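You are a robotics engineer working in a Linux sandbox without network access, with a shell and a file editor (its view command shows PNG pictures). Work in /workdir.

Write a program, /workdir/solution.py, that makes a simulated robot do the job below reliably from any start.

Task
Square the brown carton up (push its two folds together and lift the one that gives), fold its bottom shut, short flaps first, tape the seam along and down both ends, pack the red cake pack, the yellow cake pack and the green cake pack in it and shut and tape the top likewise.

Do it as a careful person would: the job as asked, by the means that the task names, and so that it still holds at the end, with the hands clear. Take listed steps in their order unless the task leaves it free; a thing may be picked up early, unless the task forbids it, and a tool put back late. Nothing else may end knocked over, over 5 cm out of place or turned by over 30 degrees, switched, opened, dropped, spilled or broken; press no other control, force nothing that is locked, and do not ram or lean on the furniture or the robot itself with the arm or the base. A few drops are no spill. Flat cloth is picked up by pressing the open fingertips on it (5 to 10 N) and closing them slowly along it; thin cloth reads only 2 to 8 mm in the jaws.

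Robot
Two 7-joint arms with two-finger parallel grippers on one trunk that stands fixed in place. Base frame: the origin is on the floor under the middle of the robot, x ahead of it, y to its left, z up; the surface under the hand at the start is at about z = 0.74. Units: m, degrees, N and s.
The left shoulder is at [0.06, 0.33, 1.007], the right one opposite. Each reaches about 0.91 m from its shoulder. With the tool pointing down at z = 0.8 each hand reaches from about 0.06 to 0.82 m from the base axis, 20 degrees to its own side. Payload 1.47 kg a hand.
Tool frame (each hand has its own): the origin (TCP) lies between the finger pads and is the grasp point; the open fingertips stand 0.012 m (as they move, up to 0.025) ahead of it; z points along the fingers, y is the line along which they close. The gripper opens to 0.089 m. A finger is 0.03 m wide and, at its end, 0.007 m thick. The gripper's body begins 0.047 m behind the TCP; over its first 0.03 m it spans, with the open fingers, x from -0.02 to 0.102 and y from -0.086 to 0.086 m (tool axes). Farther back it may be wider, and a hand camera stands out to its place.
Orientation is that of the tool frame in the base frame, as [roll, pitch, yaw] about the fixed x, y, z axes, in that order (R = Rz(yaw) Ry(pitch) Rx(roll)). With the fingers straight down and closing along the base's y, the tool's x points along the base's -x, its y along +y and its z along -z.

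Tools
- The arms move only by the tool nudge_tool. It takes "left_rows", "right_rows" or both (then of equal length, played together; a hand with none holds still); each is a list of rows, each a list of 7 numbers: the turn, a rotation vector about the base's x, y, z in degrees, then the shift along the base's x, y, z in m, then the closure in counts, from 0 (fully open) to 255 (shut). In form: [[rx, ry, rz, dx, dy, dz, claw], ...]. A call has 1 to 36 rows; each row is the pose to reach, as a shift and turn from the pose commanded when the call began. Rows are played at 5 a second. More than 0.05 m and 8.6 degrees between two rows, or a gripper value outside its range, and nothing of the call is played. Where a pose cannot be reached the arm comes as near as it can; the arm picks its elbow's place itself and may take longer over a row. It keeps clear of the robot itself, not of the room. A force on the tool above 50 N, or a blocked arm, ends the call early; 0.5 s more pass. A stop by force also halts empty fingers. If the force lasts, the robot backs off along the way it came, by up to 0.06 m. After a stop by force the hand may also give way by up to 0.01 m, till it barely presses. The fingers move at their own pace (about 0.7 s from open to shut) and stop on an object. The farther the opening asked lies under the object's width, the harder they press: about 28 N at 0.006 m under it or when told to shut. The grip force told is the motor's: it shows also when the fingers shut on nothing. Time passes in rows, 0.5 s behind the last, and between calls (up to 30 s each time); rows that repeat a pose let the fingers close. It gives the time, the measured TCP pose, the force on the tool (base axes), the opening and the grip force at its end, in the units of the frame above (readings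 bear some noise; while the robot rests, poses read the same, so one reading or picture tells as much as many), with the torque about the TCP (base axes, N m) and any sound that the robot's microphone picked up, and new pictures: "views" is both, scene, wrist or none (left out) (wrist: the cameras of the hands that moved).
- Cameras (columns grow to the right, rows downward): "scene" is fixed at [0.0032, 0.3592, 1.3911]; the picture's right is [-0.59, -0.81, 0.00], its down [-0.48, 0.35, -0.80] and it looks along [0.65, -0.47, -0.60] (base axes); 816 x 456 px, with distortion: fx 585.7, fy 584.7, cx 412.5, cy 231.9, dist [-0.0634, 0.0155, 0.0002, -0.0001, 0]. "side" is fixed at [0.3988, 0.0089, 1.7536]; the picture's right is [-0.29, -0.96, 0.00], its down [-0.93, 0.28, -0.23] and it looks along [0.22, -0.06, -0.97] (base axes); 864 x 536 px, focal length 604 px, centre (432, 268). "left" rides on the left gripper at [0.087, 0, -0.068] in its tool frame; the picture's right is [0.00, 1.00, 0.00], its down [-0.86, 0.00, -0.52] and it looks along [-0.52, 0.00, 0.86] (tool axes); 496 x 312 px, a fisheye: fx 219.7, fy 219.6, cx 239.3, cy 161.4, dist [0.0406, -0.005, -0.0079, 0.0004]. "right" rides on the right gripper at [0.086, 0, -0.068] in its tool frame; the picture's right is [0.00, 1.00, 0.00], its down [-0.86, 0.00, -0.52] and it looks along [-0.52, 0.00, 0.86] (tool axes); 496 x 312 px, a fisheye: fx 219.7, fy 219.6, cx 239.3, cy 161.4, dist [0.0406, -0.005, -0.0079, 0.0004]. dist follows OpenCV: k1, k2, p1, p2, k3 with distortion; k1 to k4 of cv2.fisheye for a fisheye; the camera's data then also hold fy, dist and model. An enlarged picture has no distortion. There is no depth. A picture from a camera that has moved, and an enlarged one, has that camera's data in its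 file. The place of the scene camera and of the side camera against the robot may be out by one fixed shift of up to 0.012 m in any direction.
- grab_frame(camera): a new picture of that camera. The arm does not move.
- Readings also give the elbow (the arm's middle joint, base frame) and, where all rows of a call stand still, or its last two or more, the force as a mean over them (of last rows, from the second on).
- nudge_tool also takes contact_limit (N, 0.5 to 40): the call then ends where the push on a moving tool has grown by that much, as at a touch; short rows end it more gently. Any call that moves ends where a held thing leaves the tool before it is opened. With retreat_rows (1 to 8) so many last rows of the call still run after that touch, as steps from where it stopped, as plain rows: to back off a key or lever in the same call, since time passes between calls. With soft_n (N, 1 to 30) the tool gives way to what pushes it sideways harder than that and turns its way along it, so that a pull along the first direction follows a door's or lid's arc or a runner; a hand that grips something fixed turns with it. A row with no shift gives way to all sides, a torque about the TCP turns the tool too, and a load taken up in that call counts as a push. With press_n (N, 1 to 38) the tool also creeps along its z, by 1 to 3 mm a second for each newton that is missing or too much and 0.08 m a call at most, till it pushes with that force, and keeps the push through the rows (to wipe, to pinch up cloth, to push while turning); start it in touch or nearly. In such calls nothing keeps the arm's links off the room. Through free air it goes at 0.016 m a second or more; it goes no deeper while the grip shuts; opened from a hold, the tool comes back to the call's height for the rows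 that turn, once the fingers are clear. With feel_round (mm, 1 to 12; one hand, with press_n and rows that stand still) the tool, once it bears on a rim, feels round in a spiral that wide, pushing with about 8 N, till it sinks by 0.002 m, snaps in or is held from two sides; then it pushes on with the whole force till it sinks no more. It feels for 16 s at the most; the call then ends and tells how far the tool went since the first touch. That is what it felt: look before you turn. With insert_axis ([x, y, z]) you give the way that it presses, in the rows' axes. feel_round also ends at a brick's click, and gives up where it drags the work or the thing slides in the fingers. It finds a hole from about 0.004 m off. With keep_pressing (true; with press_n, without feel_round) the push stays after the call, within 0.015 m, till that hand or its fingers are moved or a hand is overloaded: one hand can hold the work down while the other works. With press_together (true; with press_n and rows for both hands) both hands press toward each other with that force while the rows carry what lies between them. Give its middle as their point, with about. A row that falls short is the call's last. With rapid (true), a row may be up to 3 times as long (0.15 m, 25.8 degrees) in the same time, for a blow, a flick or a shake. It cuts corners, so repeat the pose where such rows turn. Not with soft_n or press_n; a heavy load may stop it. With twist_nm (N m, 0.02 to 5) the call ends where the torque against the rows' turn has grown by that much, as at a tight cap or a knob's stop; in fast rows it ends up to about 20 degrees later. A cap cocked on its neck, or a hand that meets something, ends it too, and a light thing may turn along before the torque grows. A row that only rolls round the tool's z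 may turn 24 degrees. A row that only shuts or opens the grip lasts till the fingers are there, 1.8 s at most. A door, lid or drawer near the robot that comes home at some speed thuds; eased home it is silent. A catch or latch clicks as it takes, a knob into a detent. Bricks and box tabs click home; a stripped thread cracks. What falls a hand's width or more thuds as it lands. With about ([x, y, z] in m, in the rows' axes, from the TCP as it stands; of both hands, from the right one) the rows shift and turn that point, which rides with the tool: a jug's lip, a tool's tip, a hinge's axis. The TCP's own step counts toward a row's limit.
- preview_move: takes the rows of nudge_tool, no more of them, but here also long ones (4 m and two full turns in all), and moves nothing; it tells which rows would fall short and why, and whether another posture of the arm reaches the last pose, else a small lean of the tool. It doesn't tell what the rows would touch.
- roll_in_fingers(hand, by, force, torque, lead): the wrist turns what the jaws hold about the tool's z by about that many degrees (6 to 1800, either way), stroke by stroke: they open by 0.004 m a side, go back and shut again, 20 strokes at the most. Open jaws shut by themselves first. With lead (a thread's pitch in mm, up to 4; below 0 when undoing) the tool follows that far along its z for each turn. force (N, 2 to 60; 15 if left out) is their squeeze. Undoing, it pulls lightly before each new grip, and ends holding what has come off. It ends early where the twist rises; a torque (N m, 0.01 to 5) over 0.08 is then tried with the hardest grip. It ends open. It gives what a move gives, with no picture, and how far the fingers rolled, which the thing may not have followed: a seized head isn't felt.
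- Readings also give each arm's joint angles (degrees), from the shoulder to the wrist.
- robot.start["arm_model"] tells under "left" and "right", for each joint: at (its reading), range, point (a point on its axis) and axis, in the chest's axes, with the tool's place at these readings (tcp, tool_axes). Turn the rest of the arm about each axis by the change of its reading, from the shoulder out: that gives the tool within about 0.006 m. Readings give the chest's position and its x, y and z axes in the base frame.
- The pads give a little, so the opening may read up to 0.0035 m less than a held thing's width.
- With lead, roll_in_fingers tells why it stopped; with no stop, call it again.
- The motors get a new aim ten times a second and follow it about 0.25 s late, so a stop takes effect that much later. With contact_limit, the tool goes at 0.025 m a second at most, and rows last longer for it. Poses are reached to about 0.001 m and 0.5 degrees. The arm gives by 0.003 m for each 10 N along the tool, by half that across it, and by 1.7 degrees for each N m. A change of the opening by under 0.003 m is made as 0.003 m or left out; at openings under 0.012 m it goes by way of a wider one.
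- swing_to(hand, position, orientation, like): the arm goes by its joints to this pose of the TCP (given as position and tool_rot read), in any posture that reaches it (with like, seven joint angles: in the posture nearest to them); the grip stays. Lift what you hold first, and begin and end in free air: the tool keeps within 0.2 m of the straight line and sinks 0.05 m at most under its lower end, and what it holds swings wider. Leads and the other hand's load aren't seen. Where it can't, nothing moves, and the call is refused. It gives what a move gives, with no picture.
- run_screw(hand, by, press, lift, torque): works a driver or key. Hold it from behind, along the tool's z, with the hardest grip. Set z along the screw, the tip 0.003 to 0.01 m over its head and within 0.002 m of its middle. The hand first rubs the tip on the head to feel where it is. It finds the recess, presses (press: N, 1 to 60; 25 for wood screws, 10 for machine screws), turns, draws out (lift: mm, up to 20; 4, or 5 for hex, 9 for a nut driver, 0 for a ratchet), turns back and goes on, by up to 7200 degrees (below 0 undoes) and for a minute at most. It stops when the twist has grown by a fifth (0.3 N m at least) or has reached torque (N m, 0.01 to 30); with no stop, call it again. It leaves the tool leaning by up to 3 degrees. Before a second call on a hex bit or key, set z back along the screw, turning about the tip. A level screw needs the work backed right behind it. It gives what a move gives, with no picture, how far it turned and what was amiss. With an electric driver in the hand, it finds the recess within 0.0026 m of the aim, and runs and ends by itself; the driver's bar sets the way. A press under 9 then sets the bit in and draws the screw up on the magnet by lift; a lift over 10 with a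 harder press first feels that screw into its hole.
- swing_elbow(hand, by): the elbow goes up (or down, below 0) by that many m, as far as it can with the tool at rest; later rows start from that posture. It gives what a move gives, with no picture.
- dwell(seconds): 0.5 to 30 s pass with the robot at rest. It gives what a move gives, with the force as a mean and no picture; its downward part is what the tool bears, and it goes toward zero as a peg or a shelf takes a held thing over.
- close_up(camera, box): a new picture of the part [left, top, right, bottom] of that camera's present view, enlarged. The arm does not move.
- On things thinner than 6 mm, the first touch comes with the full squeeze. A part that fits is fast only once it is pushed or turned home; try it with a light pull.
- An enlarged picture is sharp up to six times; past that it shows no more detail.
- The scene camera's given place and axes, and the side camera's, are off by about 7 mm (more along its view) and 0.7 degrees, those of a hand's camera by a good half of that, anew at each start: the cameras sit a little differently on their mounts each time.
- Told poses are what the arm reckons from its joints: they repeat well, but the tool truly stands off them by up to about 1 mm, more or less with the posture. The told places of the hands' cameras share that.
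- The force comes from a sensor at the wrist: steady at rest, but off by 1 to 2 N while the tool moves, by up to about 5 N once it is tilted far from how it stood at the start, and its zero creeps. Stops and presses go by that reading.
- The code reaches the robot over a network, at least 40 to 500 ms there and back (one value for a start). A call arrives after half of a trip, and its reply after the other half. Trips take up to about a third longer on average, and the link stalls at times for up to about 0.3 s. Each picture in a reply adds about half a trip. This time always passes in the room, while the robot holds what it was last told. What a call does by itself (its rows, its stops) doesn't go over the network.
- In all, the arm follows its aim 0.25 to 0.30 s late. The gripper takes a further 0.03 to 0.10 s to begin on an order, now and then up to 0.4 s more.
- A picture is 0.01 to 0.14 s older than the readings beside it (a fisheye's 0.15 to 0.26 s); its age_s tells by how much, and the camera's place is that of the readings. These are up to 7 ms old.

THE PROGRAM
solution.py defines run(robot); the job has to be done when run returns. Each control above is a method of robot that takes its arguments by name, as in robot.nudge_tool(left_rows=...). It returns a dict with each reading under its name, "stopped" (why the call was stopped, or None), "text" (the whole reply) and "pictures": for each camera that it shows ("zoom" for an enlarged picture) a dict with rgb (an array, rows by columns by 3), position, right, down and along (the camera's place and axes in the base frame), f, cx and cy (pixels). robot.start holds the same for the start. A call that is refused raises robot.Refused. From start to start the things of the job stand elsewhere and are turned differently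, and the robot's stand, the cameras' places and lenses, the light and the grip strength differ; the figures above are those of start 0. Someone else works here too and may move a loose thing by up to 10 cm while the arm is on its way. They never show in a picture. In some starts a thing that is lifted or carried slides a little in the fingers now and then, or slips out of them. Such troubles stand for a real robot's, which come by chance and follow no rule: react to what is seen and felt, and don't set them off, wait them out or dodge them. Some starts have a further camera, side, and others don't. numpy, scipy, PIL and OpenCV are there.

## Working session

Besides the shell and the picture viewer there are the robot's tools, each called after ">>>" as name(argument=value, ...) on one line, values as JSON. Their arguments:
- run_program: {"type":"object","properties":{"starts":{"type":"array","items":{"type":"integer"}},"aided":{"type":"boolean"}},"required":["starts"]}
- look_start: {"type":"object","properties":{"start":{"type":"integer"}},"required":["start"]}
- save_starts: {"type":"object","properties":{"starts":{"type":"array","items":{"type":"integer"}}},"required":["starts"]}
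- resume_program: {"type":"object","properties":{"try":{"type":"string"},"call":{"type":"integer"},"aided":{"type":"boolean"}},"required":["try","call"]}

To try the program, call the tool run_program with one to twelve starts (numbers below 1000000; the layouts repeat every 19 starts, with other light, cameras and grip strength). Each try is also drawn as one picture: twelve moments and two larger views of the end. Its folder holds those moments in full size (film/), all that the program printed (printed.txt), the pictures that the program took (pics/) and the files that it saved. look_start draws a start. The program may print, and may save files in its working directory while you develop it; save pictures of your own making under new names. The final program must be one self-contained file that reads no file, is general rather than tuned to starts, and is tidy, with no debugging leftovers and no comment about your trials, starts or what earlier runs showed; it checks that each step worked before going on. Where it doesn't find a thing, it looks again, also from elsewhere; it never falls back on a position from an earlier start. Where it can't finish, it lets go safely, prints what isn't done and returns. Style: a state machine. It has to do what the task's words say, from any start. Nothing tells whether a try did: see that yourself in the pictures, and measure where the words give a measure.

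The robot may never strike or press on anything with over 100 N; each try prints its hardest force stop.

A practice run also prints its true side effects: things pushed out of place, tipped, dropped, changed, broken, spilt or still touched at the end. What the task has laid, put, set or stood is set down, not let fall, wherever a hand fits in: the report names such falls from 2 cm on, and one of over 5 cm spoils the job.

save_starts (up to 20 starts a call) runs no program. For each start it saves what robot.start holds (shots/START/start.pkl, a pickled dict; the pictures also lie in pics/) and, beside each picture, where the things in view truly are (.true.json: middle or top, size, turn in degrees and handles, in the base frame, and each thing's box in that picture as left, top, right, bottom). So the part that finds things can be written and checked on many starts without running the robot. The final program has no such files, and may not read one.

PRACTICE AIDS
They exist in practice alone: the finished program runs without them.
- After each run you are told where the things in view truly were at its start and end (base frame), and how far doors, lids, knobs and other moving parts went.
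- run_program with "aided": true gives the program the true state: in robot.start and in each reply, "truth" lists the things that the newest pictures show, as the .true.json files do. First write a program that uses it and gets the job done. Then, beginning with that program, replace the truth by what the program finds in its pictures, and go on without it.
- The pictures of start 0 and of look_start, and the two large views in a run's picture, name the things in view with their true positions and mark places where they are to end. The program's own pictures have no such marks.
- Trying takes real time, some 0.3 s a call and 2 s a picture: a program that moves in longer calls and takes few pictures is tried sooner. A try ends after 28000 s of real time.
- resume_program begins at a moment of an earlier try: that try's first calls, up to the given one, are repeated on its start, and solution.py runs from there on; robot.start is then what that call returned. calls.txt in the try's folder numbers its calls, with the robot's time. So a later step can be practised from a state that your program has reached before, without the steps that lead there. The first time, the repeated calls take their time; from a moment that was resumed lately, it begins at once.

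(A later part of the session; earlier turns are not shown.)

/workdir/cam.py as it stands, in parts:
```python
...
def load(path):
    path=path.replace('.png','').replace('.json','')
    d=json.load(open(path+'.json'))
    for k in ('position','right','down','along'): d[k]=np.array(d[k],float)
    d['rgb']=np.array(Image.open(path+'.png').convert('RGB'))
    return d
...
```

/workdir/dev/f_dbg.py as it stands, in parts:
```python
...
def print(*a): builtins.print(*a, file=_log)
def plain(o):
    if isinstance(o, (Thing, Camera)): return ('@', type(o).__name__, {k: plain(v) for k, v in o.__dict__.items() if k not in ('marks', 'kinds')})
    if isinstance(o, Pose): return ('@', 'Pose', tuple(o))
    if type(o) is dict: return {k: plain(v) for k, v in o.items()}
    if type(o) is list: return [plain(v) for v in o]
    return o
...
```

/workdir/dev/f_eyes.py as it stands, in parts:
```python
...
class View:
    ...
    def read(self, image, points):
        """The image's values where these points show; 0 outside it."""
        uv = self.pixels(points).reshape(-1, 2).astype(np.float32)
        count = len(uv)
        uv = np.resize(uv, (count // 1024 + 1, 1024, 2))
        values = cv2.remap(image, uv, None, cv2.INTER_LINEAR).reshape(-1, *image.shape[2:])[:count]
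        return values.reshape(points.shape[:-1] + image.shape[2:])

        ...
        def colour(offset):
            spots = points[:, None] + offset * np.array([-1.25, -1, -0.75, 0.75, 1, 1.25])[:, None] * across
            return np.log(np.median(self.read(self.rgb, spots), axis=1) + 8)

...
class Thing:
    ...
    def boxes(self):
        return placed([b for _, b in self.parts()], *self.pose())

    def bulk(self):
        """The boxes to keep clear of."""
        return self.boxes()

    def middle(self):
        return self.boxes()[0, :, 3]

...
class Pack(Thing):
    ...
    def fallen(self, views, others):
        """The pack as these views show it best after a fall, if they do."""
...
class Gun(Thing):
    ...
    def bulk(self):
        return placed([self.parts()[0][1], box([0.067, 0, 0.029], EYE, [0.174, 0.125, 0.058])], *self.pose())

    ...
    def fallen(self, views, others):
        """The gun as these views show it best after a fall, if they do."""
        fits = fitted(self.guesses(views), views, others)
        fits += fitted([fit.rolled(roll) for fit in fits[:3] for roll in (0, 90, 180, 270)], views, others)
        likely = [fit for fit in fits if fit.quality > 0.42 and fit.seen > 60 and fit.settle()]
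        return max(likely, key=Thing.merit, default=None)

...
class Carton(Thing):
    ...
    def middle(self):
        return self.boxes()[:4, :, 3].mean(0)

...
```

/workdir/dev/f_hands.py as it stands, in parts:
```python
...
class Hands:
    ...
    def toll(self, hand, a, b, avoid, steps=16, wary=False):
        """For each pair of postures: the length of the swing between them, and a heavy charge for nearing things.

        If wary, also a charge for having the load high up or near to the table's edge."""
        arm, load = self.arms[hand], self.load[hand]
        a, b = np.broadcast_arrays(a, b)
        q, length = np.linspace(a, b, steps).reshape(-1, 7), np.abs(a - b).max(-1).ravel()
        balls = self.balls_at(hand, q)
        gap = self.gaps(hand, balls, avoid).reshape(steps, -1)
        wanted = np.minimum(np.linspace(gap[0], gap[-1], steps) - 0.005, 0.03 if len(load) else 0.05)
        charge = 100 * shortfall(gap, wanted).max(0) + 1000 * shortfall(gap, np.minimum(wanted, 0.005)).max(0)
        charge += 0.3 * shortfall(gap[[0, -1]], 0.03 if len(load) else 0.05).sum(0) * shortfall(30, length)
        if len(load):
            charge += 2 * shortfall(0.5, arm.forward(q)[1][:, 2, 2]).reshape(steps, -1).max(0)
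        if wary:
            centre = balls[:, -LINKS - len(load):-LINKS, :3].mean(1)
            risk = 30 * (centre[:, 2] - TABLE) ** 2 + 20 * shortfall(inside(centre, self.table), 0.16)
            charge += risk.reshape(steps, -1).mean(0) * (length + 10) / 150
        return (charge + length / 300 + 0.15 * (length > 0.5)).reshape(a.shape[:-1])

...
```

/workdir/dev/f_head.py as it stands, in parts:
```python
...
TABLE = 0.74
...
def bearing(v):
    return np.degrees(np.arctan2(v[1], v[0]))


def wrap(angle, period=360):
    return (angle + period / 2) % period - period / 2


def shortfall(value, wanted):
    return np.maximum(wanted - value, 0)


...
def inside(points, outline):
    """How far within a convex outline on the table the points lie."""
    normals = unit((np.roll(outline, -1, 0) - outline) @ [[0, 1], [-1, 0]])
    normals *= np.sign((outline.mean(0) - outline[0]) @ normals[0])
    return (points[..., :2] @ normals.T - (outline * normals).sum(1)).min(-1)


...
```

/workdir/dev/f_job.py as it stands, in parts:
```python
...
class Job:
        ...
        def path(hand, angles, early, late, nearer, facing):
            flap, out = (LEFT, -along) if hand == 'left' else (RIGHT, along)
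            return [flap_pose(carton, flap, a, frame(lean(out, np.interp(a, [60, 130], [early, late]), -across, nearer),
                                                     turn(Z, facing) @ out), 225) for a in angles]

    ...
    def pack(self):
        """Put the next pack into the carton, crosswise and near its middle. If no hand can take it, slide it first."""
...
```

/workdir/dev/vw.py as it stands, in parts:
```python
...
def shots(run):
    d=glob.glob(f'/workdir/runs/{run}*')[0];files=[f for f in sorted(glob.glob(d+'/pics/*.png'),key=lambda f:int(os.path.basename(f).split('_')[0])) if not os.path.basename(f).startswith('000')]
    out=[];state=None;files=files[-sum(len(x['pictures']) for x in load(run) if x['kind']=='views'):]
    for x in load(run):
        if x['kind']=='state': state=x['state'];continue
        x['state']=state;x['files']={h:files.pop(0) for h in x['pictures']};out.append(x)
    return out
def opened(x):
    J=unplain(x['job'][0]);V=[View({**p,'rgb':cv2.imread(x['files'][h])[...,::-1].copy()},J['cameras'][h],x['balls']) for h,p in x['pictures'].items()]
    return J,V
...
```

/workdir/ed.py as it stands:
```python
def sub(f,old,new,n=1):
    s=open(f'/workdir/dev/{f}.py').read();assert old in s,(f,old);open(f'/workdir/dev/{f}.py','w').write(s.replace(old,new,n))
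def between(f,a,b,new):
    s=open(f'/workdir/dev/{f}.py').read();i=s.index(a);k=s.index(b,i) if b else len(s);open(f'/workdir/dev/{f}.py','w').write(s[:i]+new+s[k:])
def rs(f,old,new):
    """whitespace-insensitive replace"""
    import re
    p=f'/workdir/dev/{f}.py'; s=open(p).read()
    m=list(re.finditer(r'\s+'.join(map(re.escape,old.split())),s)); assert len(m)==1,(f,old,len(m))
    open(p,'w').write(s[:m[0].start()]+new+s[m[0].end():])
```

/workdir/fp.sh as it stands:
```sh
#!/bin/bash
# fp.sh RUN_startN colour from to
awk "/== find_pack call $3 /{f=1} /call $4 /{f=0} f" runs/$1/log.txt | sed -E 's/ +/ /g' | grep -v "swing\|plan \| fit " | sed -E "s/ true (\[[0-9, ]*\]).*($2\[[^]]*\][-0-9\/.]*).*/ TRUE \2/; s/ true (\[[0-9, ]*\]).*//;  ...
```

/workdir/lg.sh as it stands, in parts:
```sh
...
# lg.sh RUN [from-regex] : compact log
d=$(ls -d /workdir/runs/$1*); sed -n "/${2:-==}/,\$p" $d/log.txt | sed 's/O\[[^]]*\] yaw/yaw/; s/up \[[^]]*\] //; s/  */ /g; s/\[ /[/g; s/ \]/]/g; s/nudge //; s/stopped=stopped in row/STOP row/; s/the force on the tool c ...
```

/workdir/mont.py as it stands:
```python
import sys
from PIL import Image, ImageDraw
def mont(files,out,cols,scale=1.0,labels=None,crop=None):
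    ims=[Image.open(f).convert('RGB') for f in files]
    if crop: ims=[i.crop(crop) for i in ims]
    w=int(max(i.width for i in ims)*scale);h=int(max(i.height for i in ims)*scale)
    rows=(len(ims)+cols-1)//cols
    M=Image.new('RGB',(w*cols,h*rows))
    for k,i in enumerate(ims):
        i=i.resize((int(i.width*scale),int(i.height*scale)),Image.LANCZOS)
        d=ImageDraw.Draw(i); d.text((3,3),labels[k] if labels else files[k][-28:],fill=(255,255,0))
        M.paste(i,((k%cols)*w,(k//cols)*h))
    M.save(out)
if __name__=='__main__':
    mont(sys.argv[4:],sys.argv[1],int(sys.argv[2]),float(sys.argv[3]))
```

```bash
cd /workdir && ./fp.sh 072_start283 red 411 476; echo; ./fp.sh 072_start283 yellow 602 732; echo; ./fp.sh 072_start288 yellow 722 881
```

```text
== find_pack call 411
 TRUE red[0.529, -0.089, 0.766]20
 fallen red [ 0.529 -0.089 0.763] yaw 20 tilt 3 [0.135 0.056 0.038]
== fetch_pack call 431
 [432] nudge R[ 0.44 -0.125 1.078] F[ 0.6 0. -0.5] w0.0723 g0 
 [434] nudge R[ 0.482 -0.122 0.833] F[ 0.6 -0.1 -0.3] w0.0723 g0 
 [435] nudge R[ 0.486 -0.117 0.82 ] F[ 0.2 -0.2 1.5] w0.0723 g0 touch
fetch_pack: the fingers do not go down round the red pack
 [436] nudge R[ 0.482 -0.122 1.002] F[ 0.5 0.1 -0.3] w0.0723 g0 
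== find_pack call 436
 TRUE red[0.529, -0.089, 0.766]20
 fallen red [ 0.528 -0.086 0.768] yaw -160 tilt 18 [0.135 0.056 0.038]
== fetch_pack call 458
 [459] nudge R[ 0.437 -0.064 1.082] F[ 0.6 0. -0.4] w0.0723 g0 
 [464] nudge R[ 0.514 -0.115 0.837] F[0.6 0.2 0. ] w0.0723 g0 
 [465] nudge R[ 0.527 -0.092 0.783] F[0.4 0.1 0.2] w0.0723 g0 
 [466] nudge R[ 0.526 -0.092 0.784] F[-0.4 -1.8 2. ] w0.0603 g22 
 [467] nudge R[ 0.525 -0.092 0.993] F[ 0.7 -0.3 -2.1] w0.0572 g15 
 TRUE red[0.38, 0.072, 0.796]119/10
 feel [-0.001 0.006 0.529 -0.001] q0.45/15
 [473] nudge R[0.382 0.066 0.795] F[ 0.4 0.1 -2.1] w0.0567 g13 
 [474] nudge R[0.383 0.065 0.786] F[ 0.7 0.4 -2.3] w0.0556 g10 touch
 [475] nudge R[0.383 0.066 0.786] F[ 0.8 0. -0.3] w0.0811 g0 
 [476] nudge R[0.383 0.066 0.886] F[ 0.7 0.1 -0.4] w0.0811 g0 

== find_pack call 602
 TRUE yellow[0.483, -0.072, 0.819]-159/90
 fallen yellow [ 0.483 -0.073 0.818] yaw -159 tilt 55 [0.135 0.038 0.056]
== fetch_pack call 624
 [627] nudge R[ 0.45 -0.45 1.02] F[ 0.8 0. -0.3] w0.0728 g0 
 [634] nudge R[ 0.5 -0.12 0.847] F[ 1.3 -1.8 10.1] w0.0736 g2 
 [635] nudge R[ 0.503 -0.119 0.848] F[1.6 1.9 6.2] w0.0728 g0 touch
fetch_pack: the fingers do not go down round the yellow pack
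 [636] nudge R[ 0.501 -0.13 1.004] F[ 0.5 0.4 -0.3] w0.0728 g0 
== find_pack call 636
 TRUE yellow[0.441, -0.071, 0.818]-149/90
 fallen yellow [ 0.441 -0.072 0.817] yaw -149 tilt 54 [0.135 0.038 0.056]
== fetch_pack call 660
 [661] nudge R[ 0.391 -0.048 1.138] F[ 0.6 0.2 -0.5] w0.0728 g0 
 [667] nudge R[ 0.461 -0.115 0.86 ] F[-2.6 -9.5 31.2] w0.0751 g5 
 [668] nudge R[ 0.463 -0.109 0.853] F[2.5 0.3 3.5] w0.0733 g0 touch
fetch_pack: the fingers do not go down round the yellow pack
 [669] nudge R[ 0.461 -0.119 1.006] F[ 0.4 0.3 -0.3] w0.0728 g0 
== find_pack call 669
 TRUE yellow[0.402, -0.078, 0.818]-138/90
 fallen yellow [ 0.401 -0.078 0.817] yaw 42 tilt 54 [0.135 0.038 0.056]
== fetch_pack call 692
 [693] nudge R[ 0.349 -0.048 1.136] F[0.8 0.3 0. ] w0.0728 g0 
 [698] nudge R[ 0.428 -0.113 0.852] F[ 5.9 -1.6 12.9] w0.0728 g0 
 [699] nudge R[ 0.43 -0.111 0.85 ] F[ 1.1 -0.1 5.8] w0.0733 g1 touch
fetch_pack: the fingers do not go down round the yellow pack
 [700] nudge R[ 0.43 -0.119 1.005] F[ 0.4 0.4 -0.4] w0.0728 g0 
== find_pack call 700
 TRUE yellow[0.367, -0.095, 0.818]-126/90
 fallen yellow [ 0.366 -0.095 0.816] yaw -125 tilt 54 [0.135 0.038 0.056]
== fetch_pack call 724
 [725] nudge R[ 0.31 -0.054 1.136] F[ 0.7 0. -0.7] w0.0728 g0 
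 [730] nudge R[ 0.4 -0.126 0.851] F[ 4.7 0.2 18.4] w0.0723 g0 
 [731] nudge R[ 0.403 -0.124 0.851] F[1.4 0.7 5.4] w0.0733 g1 touch
fetch_pack: the fingers do not go down round the yellow pack
 [732] nudge R[ 0.403 -0.133 1.005] F[ 0.9 0.2 -0.6] w0.0728 g0 

== find_pack call 722
 TRUE yellow[0.496, -0.081, 0.766]-154
 fallen yellow [ 0.495 -0.079 0.764] yaw 26 tilt 6 [0.135 0.056 0.038]
== fetch_pack call 743
 [744] nudge R[ 0.418 -0.042 1.078] F[-0.1 0. -0.7] w0.0728 g0 
 [748] nudge R[ 0.483 -0.107 0.833] F[-0.2 0.1 0. ] w0.0728 g0 
 [749] nudge R[ 0.493 -0.083 0.779] F[ 0.3 -0.2 0. ] w0.0728 g0 
 [750] nudge R[ 0.492 -0.084 0.781] F[-1.8 -2.8 4.7] w0.0571 g16 heard=crack
 [751] nudge R[ 0.492 -0.084 0.843] F[-0.1 0. -0.4] w0.0516 g0 stopped=stopped in row 6 (right hand): the held thing left the tool
fetch_pack: stopped in row 6 (right hand): the held thing left the tool
 [752] nudge R[ 0.489 -0.09 1.006] F[-0.2 -0.1 -0.1] w0.0516 g0 
== find_pack call 752
 TRUE yellow[0.492, -0.073, 0.766]-149/1
 fallen yellow [ 0.492 -0.071 0.76 ] yaw -149 tilt 9 [0.135 0.056 0.038]
== fetch_pack call 774
 [775] nudge R[ 0.399 -0.049 1.078] F[-0.3 0. -0.6] w0.0728 g0 
 [779] nudge R[ 0.473 -0.111 0.831] F[ 0.2 -0.5 0.2] w0.0728 g0 
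 [780] nudge R[ 0.464 -0.092 0.775] F[-1.1 -0.8 1.9] w0.0728 g0 
 [781] nudge R[ 0.464 -0.092 0.778] F[-0.7 -2.7 6.8] w0.0580 g17 
 [782] nudge R[ 0.463 -0.091 0.829] F[-0.1 -0.3 -2. ] w0.0496 g19 stopped=stopped in row 5 (right hand): the held thing left the t
fetch_pack: stopped in row 5 (right hand): the held thing left the tool
 [783] nudge R[ 0.463 -0.092 0.829] F[ 0. -0.5 -0.1] w0.0693 g0 
 [784] nudge R[ 0.465 -0.096 1.006] F[-0.1 -0.4 0. ] w0.0693 g0 
== find_pack call 784
 TRUE yellow[0.475, -0.067, 0.766]-143/1
 fallen yellow [ 0.476 -0.065 0.76 ] yaw 37 tilt 6 [0.135 0.056 0.038]
== fetch_pack call 807
 [808] nudge R[ 0.395 -0.038 1.078] F[-0.5 0. -0.6] w0.0728 g0 
 [815] nudge R[ 0.444 -0.114 0.829] F[ 0.2 -0.1 0. ] w0.0728 g0 
 [816] nudge R[ 0.445 -0.111 0.822] F[-0.9 -1.4 2.1] w0.0728 g0 touch
fetch_pack: the fingers do not go down round the yellow pack
 [817] nudge R[ 0.443 -0.116 1.004] F[-0.5 -0.3 -0.3] w0.0728 g0 
== find_pack call 817
 TRUE yellow[0.474, -0.067, 0.766]-142/1
 fallen yellow [ 0.474 -0.065 0.76 ] yaw 40 tilt 5 [0.135 0.056 0.038]
== take_stock call 837
 TRUE yellow[0.474, -0.067, 0.766]-142/1
== straighten call 843
 [844] nudge R[ 0.433 -0.166 1.068] F[-0.5 0.2 -0.6] w0.0589 g0 
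 [850] nudge L[0.508 0.011 1.048] F[-0.8 1.3 -1. ] w0.0589 g0 
 TRUE yellow[0.474, -0.067, 0.766]-142/1
 [856] nudge L[0.454 0.011 0.802] F[-2.1 2. -1.1] w0.0589 g0 R[ 0.563 -0.257 0.803] F[-0.3 -0.4 0.3] w0.0589 g0 
 [857] nudge L[0.462 0.001 0.802] F[-4.8 10.8 2. ] w0.0597 g1 R[ 0.558 -0.247 0.804] F[ 1.9 -7.8 0.6] w0.0597 g1 
 [858] nudge L[ 0.467 -0.004 0.808] F[-3.4 10.1 -3. ] w0.0592 g0 R[ 0.536 -0.261 0.81 ] F[ 1.3 -7.7 -2.9] w0.0597 g2 
 [859] nudge L[ 0.468 -0.004 0.802] F[-4.5 11.3 3.2] w0.0597 g2 R[ 0.536 -0.261 0.804] F[-0.8 -8.3 2.8] w0.0597 g2 
 [860] nudge L[0.462 0.007 0.802] F[-1.7 1.6 -1.2] w0.0589 g0 R[ 0.54 -0.27 0.802] F[-0.4 0. 0. ] w0.0589 g0 
 [861] nudge L[0.451 0.038 0.812] F[-1.7 2.4 -1.1] w0.0589 g0 R[ 0.55 -0.302 0.813] F[-0.4 0. 0.1] w0.0589 g0 
== take_stock call 861
 TRUE yellow[0.474, -0.073, 0.766]-149/1
== spread_flaps call 871
 TRUE yellow[0.474, -0.073, 0.766]-149/1
== check_packs call 876
 TRUE yellow[0.474, -0.073, 0.766]-149/1
```

```bash
cd /workdir && grep -l "crack" runs/*/log.txt runs/*/calls.txt 2>/dev/null; grep -h "w0.05[0-9]* g[1-9][0-9]" runs/072_start288/log.txt | sed -E 's/ +/ /g' | cut -c1-110; echo; cat runs/0[5-7]*/log.txt | grep -o "w0.05[2-9][0-9] g[1-9][0-9]" | sed 's/.* g//' | sort -n | uniq -c | tr '\n' ' '; sed -n 748,752p runs/072_start288/calls.txt | cut -c1-300
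```

```text
runs/072_start288/log.txt
 [750] nudge t=1478 R[ 0.492 -0.084 0.781] F[-1.8 -2.8 4.7] w0.0571 g16 heard=crack
 [781] nudge t=1542 R[ 0.464 -0.092 0.778] F[-0.7 -2.7 6.8] w0.0580 g17 
 [1202] nudge t=2351 R[ 0.654 -0.258 0.828] F[-0.4 -0.6 -4.4] w0.0539 g28 

    277 10      39 11      25 12       6 13       1 14       4 15       4 16       2 17       1 19       4 20       5 21       7 22       2 23       6 24      11 25       8 26       6 27      19 28 748 1472.7 s nudge_tool
749 1475.7 s nudge_tool
750 1477.5 s nudge_tool
751 1479.2 s nudge_tool
752 1482.9 s nudge_tool
```

```bash
cd /workdir && for s in 280 282 286 281; do grep "== find_pack" runs/072_start$s/log.txt | sed 's/.*call //; s/ t=.*//' | tr '\n' ' '; echo; done;  ./fp.sh 072_start286 green $(grep "== find_pack" runs/072_start286/log.txt | sed 's/.*call //; s/ t=.*//' | awk '$1>650' | head -1) 800 | head -50
```

```text
406 438 464 502 648 670 692 723 754 779 
423 536 562 585 624 773 800 830 860 891 924 
393 432 544 669 691 716 739 
522 555 595 699 739 908 
== find_pack call 669
 TRUE green[0.483, -0.118, 0.765]-166/5
 fallen green [ 0.483 -0.118 0.764] yaw -166 tilt 1 [0.135 0.056 0.038]
== fetch_pack call 691
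fetch_pack: no hand has a clear way to the fallen green pack
== find_pack call 691
 TRUE green[0.483, -0.118, 0.765]-166/5
 fallen green [ 0.481 -0.115 0.766] yaw -165 tilt 18 [0.135 0.056 0.038]
== fetch_pack call 707
 [708] nudge R[ 0.434 -0.131 1.093] F[ 0. 0.5 -0.3] w0.0728 g0 
 [714] nudge R[ 0.455 -0.146 0.839] F[ 0.3 1.1 -0.3] w0.0728 g0 
 [715] nudge R[ 0.45 -0.131 0.791] F[0. 0.9 0.3] w0.0732 g0 touch
fetch_pack: the fingers do not go down round the green pack
 [716] nudge R[ 0.451 -0.136 1.004] F[ 0.2 0.8 -0.7] w0.0728 g0 
== find_pack call 716
 TRUE green[0.483, -0.118, 0.765]-166/5
 fallen green [ 0.481 -0.114 0.771] yaw -166 tilt 26 [0.135 0.056 0.038]
== fetch_pack call 735
 [736] nudge R[ 0.433 -0.128 1.095] F[ 0. 0.8 -0.3] w0.0728 g0 
 [738] nudge R[ 0.438 -0.186 0.902] F[ 0.9 1.4 -1.1] w0.0728 g0 stopped=stopped in row 5 (right hand): the force on the tool passe
fetch_pack: stopped in row 5 (right hand): the force on the tool passed its limit at 65 N (the readings are from after the stop)
 [739] nudge R[ 0.435 -0.191 1.006] F[ 0.1 1.5 -0.3] w0.0728 g0 
== find_pack call 739
 TRUE green[0.492, -0.116, 0.765]-164/5
 fallen green [ 0.49 -0.113 0.771] yaw 16 tilt 25 [0.135 0.056 0.038]
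== take_stock call 757
 TRUE green[0.492, -0.116, 0.765]-164/5
== fold_short call 763
 TRUE green[0.492, -0.116, 0.765]-164/5
 [767] nudge L[ 0.414 -0.09 1.068] F[ 0.1 0.5 -0.8] w0.0104 g0 
 [771] nudge R[ 0.488 -0.22 1.068] F[ 0.2 1.2 -0.3] w0.0104 g0 
 TRUE green[0.492, -0.116, 0.765]-164/5
 [776] nudge L[ 0.475 -0.084 0.84 ] F[0.4 0.8 3.1] w0.0104 g0 R[ 0.504 -0.184 0.837] F[0.4 1.1 3.5] w0.0104 g0 
 [778] nudge L[ 0.464 -0.053 0.977] F[ 0.1 0.3 -0.8] w0.0104 g0 R[ 0.513 -0.211 0.976] F[0.8 1.2 0.1] w0.0104 g0 
== fold_long call 778
 TRUE green[0.492, -0.115, 0.765]-165/5
 [786] nudge L[ 0.372 -0.066 1.048] F[ 0.2 0.4 -0.6] w0.0000 g22 
 TRUE green[0.492, -0.115, 0.765]-165/5
 [796] nudge L[ 0.447 -0.119 0.867] F[-2.6 -0.5 3.4] w0.0000 g22 
 [798] nudge L[ 0.447 -0.119 0.865] F[-1.5 -1. 4.3] w0.0000 g23 
 [799] nudge L[ 0.447 -0.119 0.862] F[-2. -0.7 4.5] w0.0000 g23 
 [800] nudge L[ 0.447 -0.119 0.862] F[-3.2 1. 8.3] w0.0000 g22 
 [801] nudge R[ 0.553 -0.131 0.946] F[ 0.1 1. -0.4] w0.0104 g0 
 [805] nudge R[ 0.502 -0.105 0.862] F[2.1 1.2 3.1] w0.0104 g0 
 [806] nudge R[ 0.501 -0.106 0.86 ] F[1.1 1.6 3.6] w0.0104 g0 
 [807] nudge R[ 0.501 -0.106 0.859] F[-1.3 0.4 9.2] w0.0104 g0 
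 [809] nudge L[ 0.39 -0.135 0.975] F[ 0. 0.4 -0.8] w0.0000 g23 R[ 0.558 -0.088 0.973] F[ 0. 0.9 -0.2] w0.0104 g0 
== take_gun call 809
 TRUE green[0.493, -0.115, 0.765]-165/5
 [822] nudge R[ 0.443 -0.68 1.03 ] F[-0.1 1.1 -0.1] w0.0676 g0 
```

```bash
cd /workdir && awk '/DROP tape gun at 0.61/{f=1} f' runs/072_start289/log.txt | sed -E 's/ +/ /g' | grep -v "swing\| fit " | sed -E "s/ true (\[[0-9, ]*\]).*(blue\[[^]]*\][-0-9\/.]*).*/ TRUE \2/; s/ true (\[[0-9, ]*\]).*//; s/; the commanded.*//; s/stopped=.*the force on the tool changed by as much as was asked/touch/; s/ t=[0-9]*//; s/ cpu=[0-9]*//" | grep -v "w0.088\|^$\|== recover" | uniq | cut -c1-420 | head -70
```

```text
DROP tape gun at 0.61 [ 0.817 -0.453 1.014]
 [1211] nudge R[ 0.817 -0.453 1.013] F[ 0.1 0. -0.8] w0.0784 g0 
 [1213] nudge R[ 0.817 -0.453 1.014] F[ 0.1 -0.3 -0.6] w0.0000 g22 
return_gun: let go
== find_gun call 1213
 TRUE blue[0.924, -0.53, 0.789]120/90
== topple_gun call 1228
== slide_gun call 1228
 plan right (330, -45) [1.5 1.5 0.4 1.5] [-14. 59. 12. 50. -43. 34. 46.]
 [1229] nudge R[ 0.593 -0.49 1.098] F[ 0.2 0.1 -0.7] w0.0508 g0 
 [1234] nudge R[ 0.891 -0.489 0.884] F[ 0.2 -0.2 2.7] w0.0512 g0 
 [1235] nudge R[ 0.891 -0.488 0.882] F[-0.8 0.4 6.2] w0.0512 g1 
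 [1236] nudge R[ 0.891 -0.488 0.877] F[-0.6 0.2 6.3] w0.0512 g1 
 [1237] nudge R[ 0.893 -0.486 0.876] F[-0.7 1.7 11.2] w0.0516 g2 
 [1238] nudge R[ 0.893 -0.486 0.875] F[-1. 2.4 13.9] w0.0520 g3 
 [1239] nudge R[ 0.894 -0.485 0.873] F[-0.7 2.8 15.1] w0.0520 g4 
 [1240] nudge R[ 0.894 -0.484 0.872] F[-1. 2.9 16.6] w0.0524 g4 
 [1241] nudge R[ 0.894 -0.483 0.871] F[-1.1 3.7 17.4] w0.0524 g4 
 [1242] nudge R[ 0.703 -0.413 0.846] F[-0.1 -0.2 -0.7] w0.0508 g0 
 [1243] nudge R[ 0.702 -0.413 0.943] F[-0.3 0. -0.9] w0.0508 g0 
== find_gun call 1243
 TRUE blue[0.908, -0.53, 0.817]124/90
== topple_gun call 1256
== slide_gun call 1256
 plan right (330, -45) [1.5 1.1 0.8 1.5] [ -5. 54. -8. 59. -21. 26. 38.]
 [1257] nudge R[ 0.495 -0.571 1.08 ] F[ 0.1 -0.3 -0.8] w0.0508 g0 
 [1261] nudge R[ 0.876 -0.497 0.879] F[ 0.1 -0.2 -0.6] w0.0508 g0 
 [1262] nudge R[ 0.876 -0.497 0.873] F[ 0.2 -0.1 -0.6] w0.0508 g0 
 [1263] nudge R[ 0.876 -0.497 0.867] F[-0.4 0.1 2.1] w0.0512 g0 
 [1264] nudge R[ 0.878 -0.496 0.867] F[-1.1 0.8 7.1] w0.0508 g2 
 [1265] nudge R[ 0.878 -0.496 0.866] F[-3.5 1.7 11.8] w0.0512 g4 
 [1266] nudge R[ 0.879 -0.496 0.866] F[-5.1 1.6 15.7] w0.0524 g6 
 [1267] nudge R[ 0.879 -0.496 0.866] F[-3.9 1.3 16.2] w0.0524 g7 
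slide_gun: the right hand did not meet what it was to press on
 [1268] nudge R[ 0.879 -0.497 0.867] F[ 0.1 -0.1 -0.6] w0.0728 g0 
 [1269] nudge R[ 0.867 -0.492 0.893] F[ 0.4 -0.5 -0.5] w0.0728 g0 
== find_gun call 1269
== topple_gun call 1285
== slide_gun call 1285
slide_gun: the tape gun can neither be taken nor slid
== find_gun call 1285
 TRUE blue[0.939, -0.585, 0.789]119/90
== topple_gun call 1298
== slide_gun call 1298
slide_gun: the tape gun can neither be taken nor slid
== find_gun call 1298
 TRUE blue[0.939, -0.585, 0.789]119/90
== slide_gun call 1310
slide_gun: the tape gun can neither be taken nor slid
== find_gun call 1310
 TRUE blue[0.939, -0.585, 0.789]119/90
== topple_gun call 1322
== slide_gun call 1322
slide_gun: the tape gun can neither be taken nor slid
== find_gun call 1322
 TRUE blue[0.939, -0.585, 0.789]119/90
== topple_gun call 1334
== slide_gun call 1334
slide_gun: the tape gun can neither be taken nor slid
Not done: shutting and taping its top, seeing to what has slipped.
== end call 1334 Carton[ 0.531 -0.13 ][-73.3 87.8 90. 90. 90. 90. ] q0.00/0 red[ 0.553 -0.243 18.115] q0.81/47 yellow[ 0.509 -0.1 17.015] q0.77/51 green[ 0.532 -0.172 17.015] q0.00/0 Gun[ 0.935 -0.582][117.827 -21.043 272.339 0.022] q0.93/331 Leaflet[ 0.855 -0.049 -92.334] q0.76/631 [0.005 0.003 0.005 0.004 0.002 0.002] [-0.005 -0.004 0.006 0.002 0.001 -0.001] {'surveys': 1, 'drags': 1, 'shears': 1, ('strips', np.Fal
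```

```bash
cd /workdir && ls runs/072_start289/film | tail -4; python3 mont.py v/a.png 3 1 $(ls runs/072_start289/pics/*.png | sort -t/ -k4 -n | tail -3)
```

```text
08_1501s.png
09_1847s.png
10_2519s.png
11_2707s.png
```

View /workdir/v/a.png

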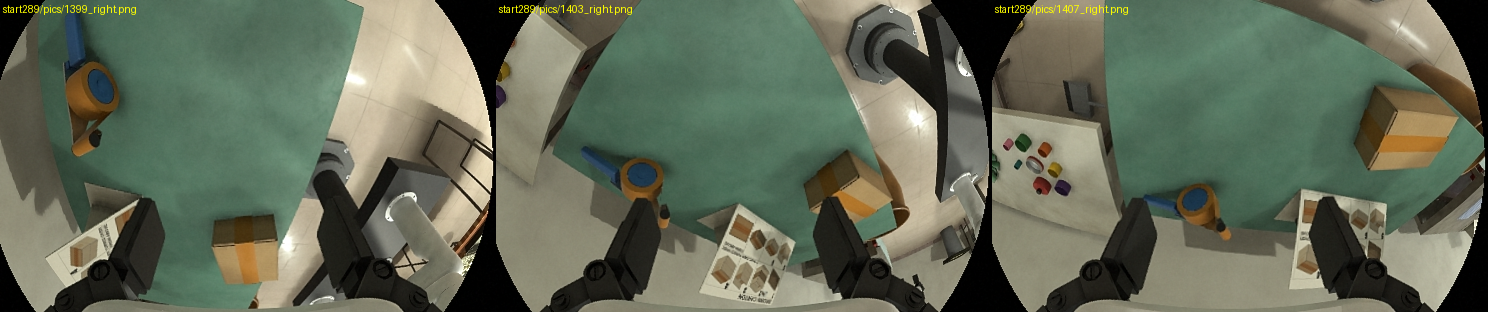

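```bash
cd /workdir && python3 - <<'EOF'
from ed import *
sub('f_hands',"""            risk = 30 * (centre[:, 2] - TABLE) ** 2 + 20 * shortfall(inside(centre, self.table), 0.16)
""","""            risk = (30 * (centre[:, 2] - TABLE) ** 2 + 20 * shortfall(inside(centre, self.table), 0.16)
                    + 20 * shortfall(0.68, np.hypot(*(centre - arm.shoulder).T[:2])))
""")
sub('f_hands',"If wary, also a charge for having the load high up or near to the table's edge.","If wary, also a charge for having the load high up, near to the table's edge, or far out.")
EOF
cat > dev/k6.py <<'EOF'
"""k6.py RUN : every find_pack call of a stress run: fit with all its views, compare with the truth; cache -> v/fallen_RUN.pkl"""
exec(open('/workdir/dev/vw.py').read())
def finds(R):
    for d in sorted(glob.glob(f'/workdir/runs/{R}_start*'))[int(sys.argv[2])::2]:
        run=os.path.basename(d);S=shots(run);marks=[(x['n'],x['state']) for x in load(run) if x['kind']=='state']
        for (a,s),(b,_) in zip(marks,marks[1:]):
            X=[x for x in S if a<min(x['n'].values())<=b]
            if s=='find_pack' and len(X)>1: yield run,a,X
out=[]
for run,n,X_ in finds(sys.argv[1]):
    J=opened(X_[-1])[0];pack=J['slipped'];V=[v for x in X_ for v in opened(x)[1]]
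    t=[x['truth'].get(pack.colour+' cake pack') for x in X_];t=[a for a in t if a]
    if not t: continue
    t=t[-1];others=[b for th in (J['carton'],*J['packs'],J['gun'],J['leaflet']) if th.name!=pack.name for b in th.bulk()]
    if np.linalg.norm(J['carton'].middle()[:2]-t['centre'][:2])>.2: continue
    t0=time.time();b=pack.fallen(V,others);out.append(dict(run=run,n=n,pack=plain(b),carton=plain(J['carton']),truth=t))
    s=f"{run[9:]} {n} {pack.colour[0]} z{t['centre'][2]:.3f}"
    if not b: print(s,'none');continue
    m=b.middle();B=b.boxes()[0];A=B[:,:3]
    tilt=np.degrees(np.arccos(min(1,abs(A[2,B[:,4].argmin()]))));tt=min(t['tilt'],180-t['tilt']);e=(m-t['centre'])*1000
    print(s,'err',e.round().astype(int),'tilt %d/%d'%(tilt,tt),'slope %d'%abs(np.degrees(np.arcsin(A[2,0]))),'yaw %d'%wrap(bearing(A[:,0])-t['yaw'],180),'*'*int(np.abs(e).max()>4 or abs(tilt-tt)>6))
pickle.dump(out,open(f'/workdir/v/fallen_{sys.argv[1]}_{sys.argv[2]}.pkl','wb'))
EOF
export OMP_NUM_THREADS=1; (timeout 550 python3 dev/k6.py 072 0 > v/k6a.txt &  timeout 550 python3 dev/k6.py 072 1 > v/k6b.txt; wait); sort -k4 v/k6a.txt v/k6b.txt
```

```text
278 730 g z0.759 err [-1 -1 -5] tilt 2/0 slope 0 yaw 0 *
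286 669 g z0.765 err [ 0  0 -1] tilt 1/5 slope 0 yaw 0 
288 507 r z0.765 err [ 0  0 -2] tilt 5/4 slope 0 yaw 0 
278 413 r z0.765 err [ 0  1 -5] tilt 2/5 slope 2 yaw 0 *
286 393 r z0.765 err [ 0 -2  3] tilt 21/4 slope 0 yaw 0 *
286 691 g z0.765 err [-2  3  1] tilt 17/5 slope 1 yaw 0 *
286 739 g z0.765 err [-2  3  6] tilt 25/5 slope 0 yaw 0 *
286 716 g z0.765 err [-2  4  6] tilt 25/5 slope 1 yaw 0 *
287 393 r z0.765 err [-3  5  5] tilt 23/5 slope 0 yaw 0 *
281 555 r z0.766 err [ 0  0 -2] tilt 5/5 slope 0 yaw 0 
283 411 r z0.766 err [ 0  0 -3] tilt 2/0 slope 1 yaw 0 
282 562 y z0.766 err [ 0  2 -1] tilt 18/5 slope 0 yaw 0 *
288 817 y z0.766 err [ 0  2 -6] tilt 5/1 slope 3 yaw 1 *
288 752 y z0.766 err [ 0  2 -6] tilt 8/1 slope 1 yaw 0 *
288 784 y z0.766 err [ 1  2 -6] tilt 5/1 slope 1 yaw 0 *
281 522 r z0.766 err [-1  0 -2] tilt 5/5 slope 1 yaw 0 
288 722 y z0.766 err [-1  2 -2] tilt 5/0 slope 0 yaw 0 
289 624 y z0.766 err [-1  2 -2] tilt 6/0 slope 1 yaw 0 *
283 436 r z0.766 err [-1  3  3] tilt 18/0 slope 0 yaw 0 *
282 585 y z0.766 err [0 0 2] tilt 14/5 slope 0 yaw 0 *
282 536 y z0.766 err [1 1 1] tilt 11/5 slope 0 yaw 0 *
279 443 r z0.768 err [-2  1  0] tilt 88/90 slope 0 yaw 0 
280 438 r z0.780 err [ 1  0 -2] tilt 17/15 slope 16 yaw 0 
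280 406 r z0.780 err [ 2  0 -2] tilt 16/15 slope 15 yaw 0 
280 464 r z0.780 err [ 2  0 -2] tilt 17/15 slope 16 yaw 0 
281 699 y z0.788 err [-3  0  3] tilt 26/19 slope 14 yaw 0 *
278 568 y z0.792 err [-2  0  0] tilt 21/22 slope 20 yaw 0 
282 924 g z0.794 err [  8   1 -10] tilt 86/26 slope 24 yaw 1 *
280 754 y z0.794 err [ 2  0 -4] tilt 29/30 slope 28 yaw -1 *
280 670 y z0.794 err [ 2 -1 -4] tilt 29/30 slope 28 yaw -1 
280 723 y z0.794 err [ 3  0 -4] tilt 30/30 slope 27 yaw -2 *
280 779 y z0.794 err [ 3  0 -5] tilt 30/30 slope 28 yaw -2 *
282 773 g z0.794 err [ 3  4 -1] tilt 32/31 slope 25 yaw 0 *
280 648 y z0.794 err [ 3 -1 -2] tilt 31/30 slope 29 yaw -1 
280 692 y z0.794 err [ 4  0 -4] tilt 30/30 slope 27 yaw -2 *
282 891 g z0.794 err [ 7  2 -9] tilt 89/26 slope 23 yaw 1 *
284 749 g z0.794 err [-2 -1  1] tilt 32/30 slope 30 yaw 0 
282 800 g z0.794 err [3 5 0] tilt 33/30 slope 25 yaw 0 *
282 830 g z0.794 err [3 6 5] tilt 52/30 slope 29 yaw 0 *
282 860 g z0.794 err [5 5 4] tilt 51/30 slope 28 yaw 0 *
279 640 y z0.798 err [-1  1 -1] tilt 27/28 slope 27 yaw 0 
283 766 y z0.818 err [ 0 -1  0] tilt 88/90 slope 54 yaw 0 
283 636 y z0.818 err [ 0 -1 -1] tilt 89/90 slope 54 yaw 0 
283 669 y z0.818 err [-1  0 -1] tilt 89/90 slope 54 yaw 0 
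283 700 y z0.818 err [-1  0 -2] tilt 87/90 slope 54 yaw 0 
283 732 y z0.818 err [-1 -1 -1] tilt 89/90 slope 53 yaw 0 
283 602 y z0.819 err [ 0 -1 -1] tilt 89/90 slope 55 yaw 0 
284 587 y z0.819 err [ 0 -1 -1] tilt 89/90 slope 55 yaw 0 
288 953 g z0.929 err [ 0  1 -3] tilt 2/0 slope 0 yaw 0 
```

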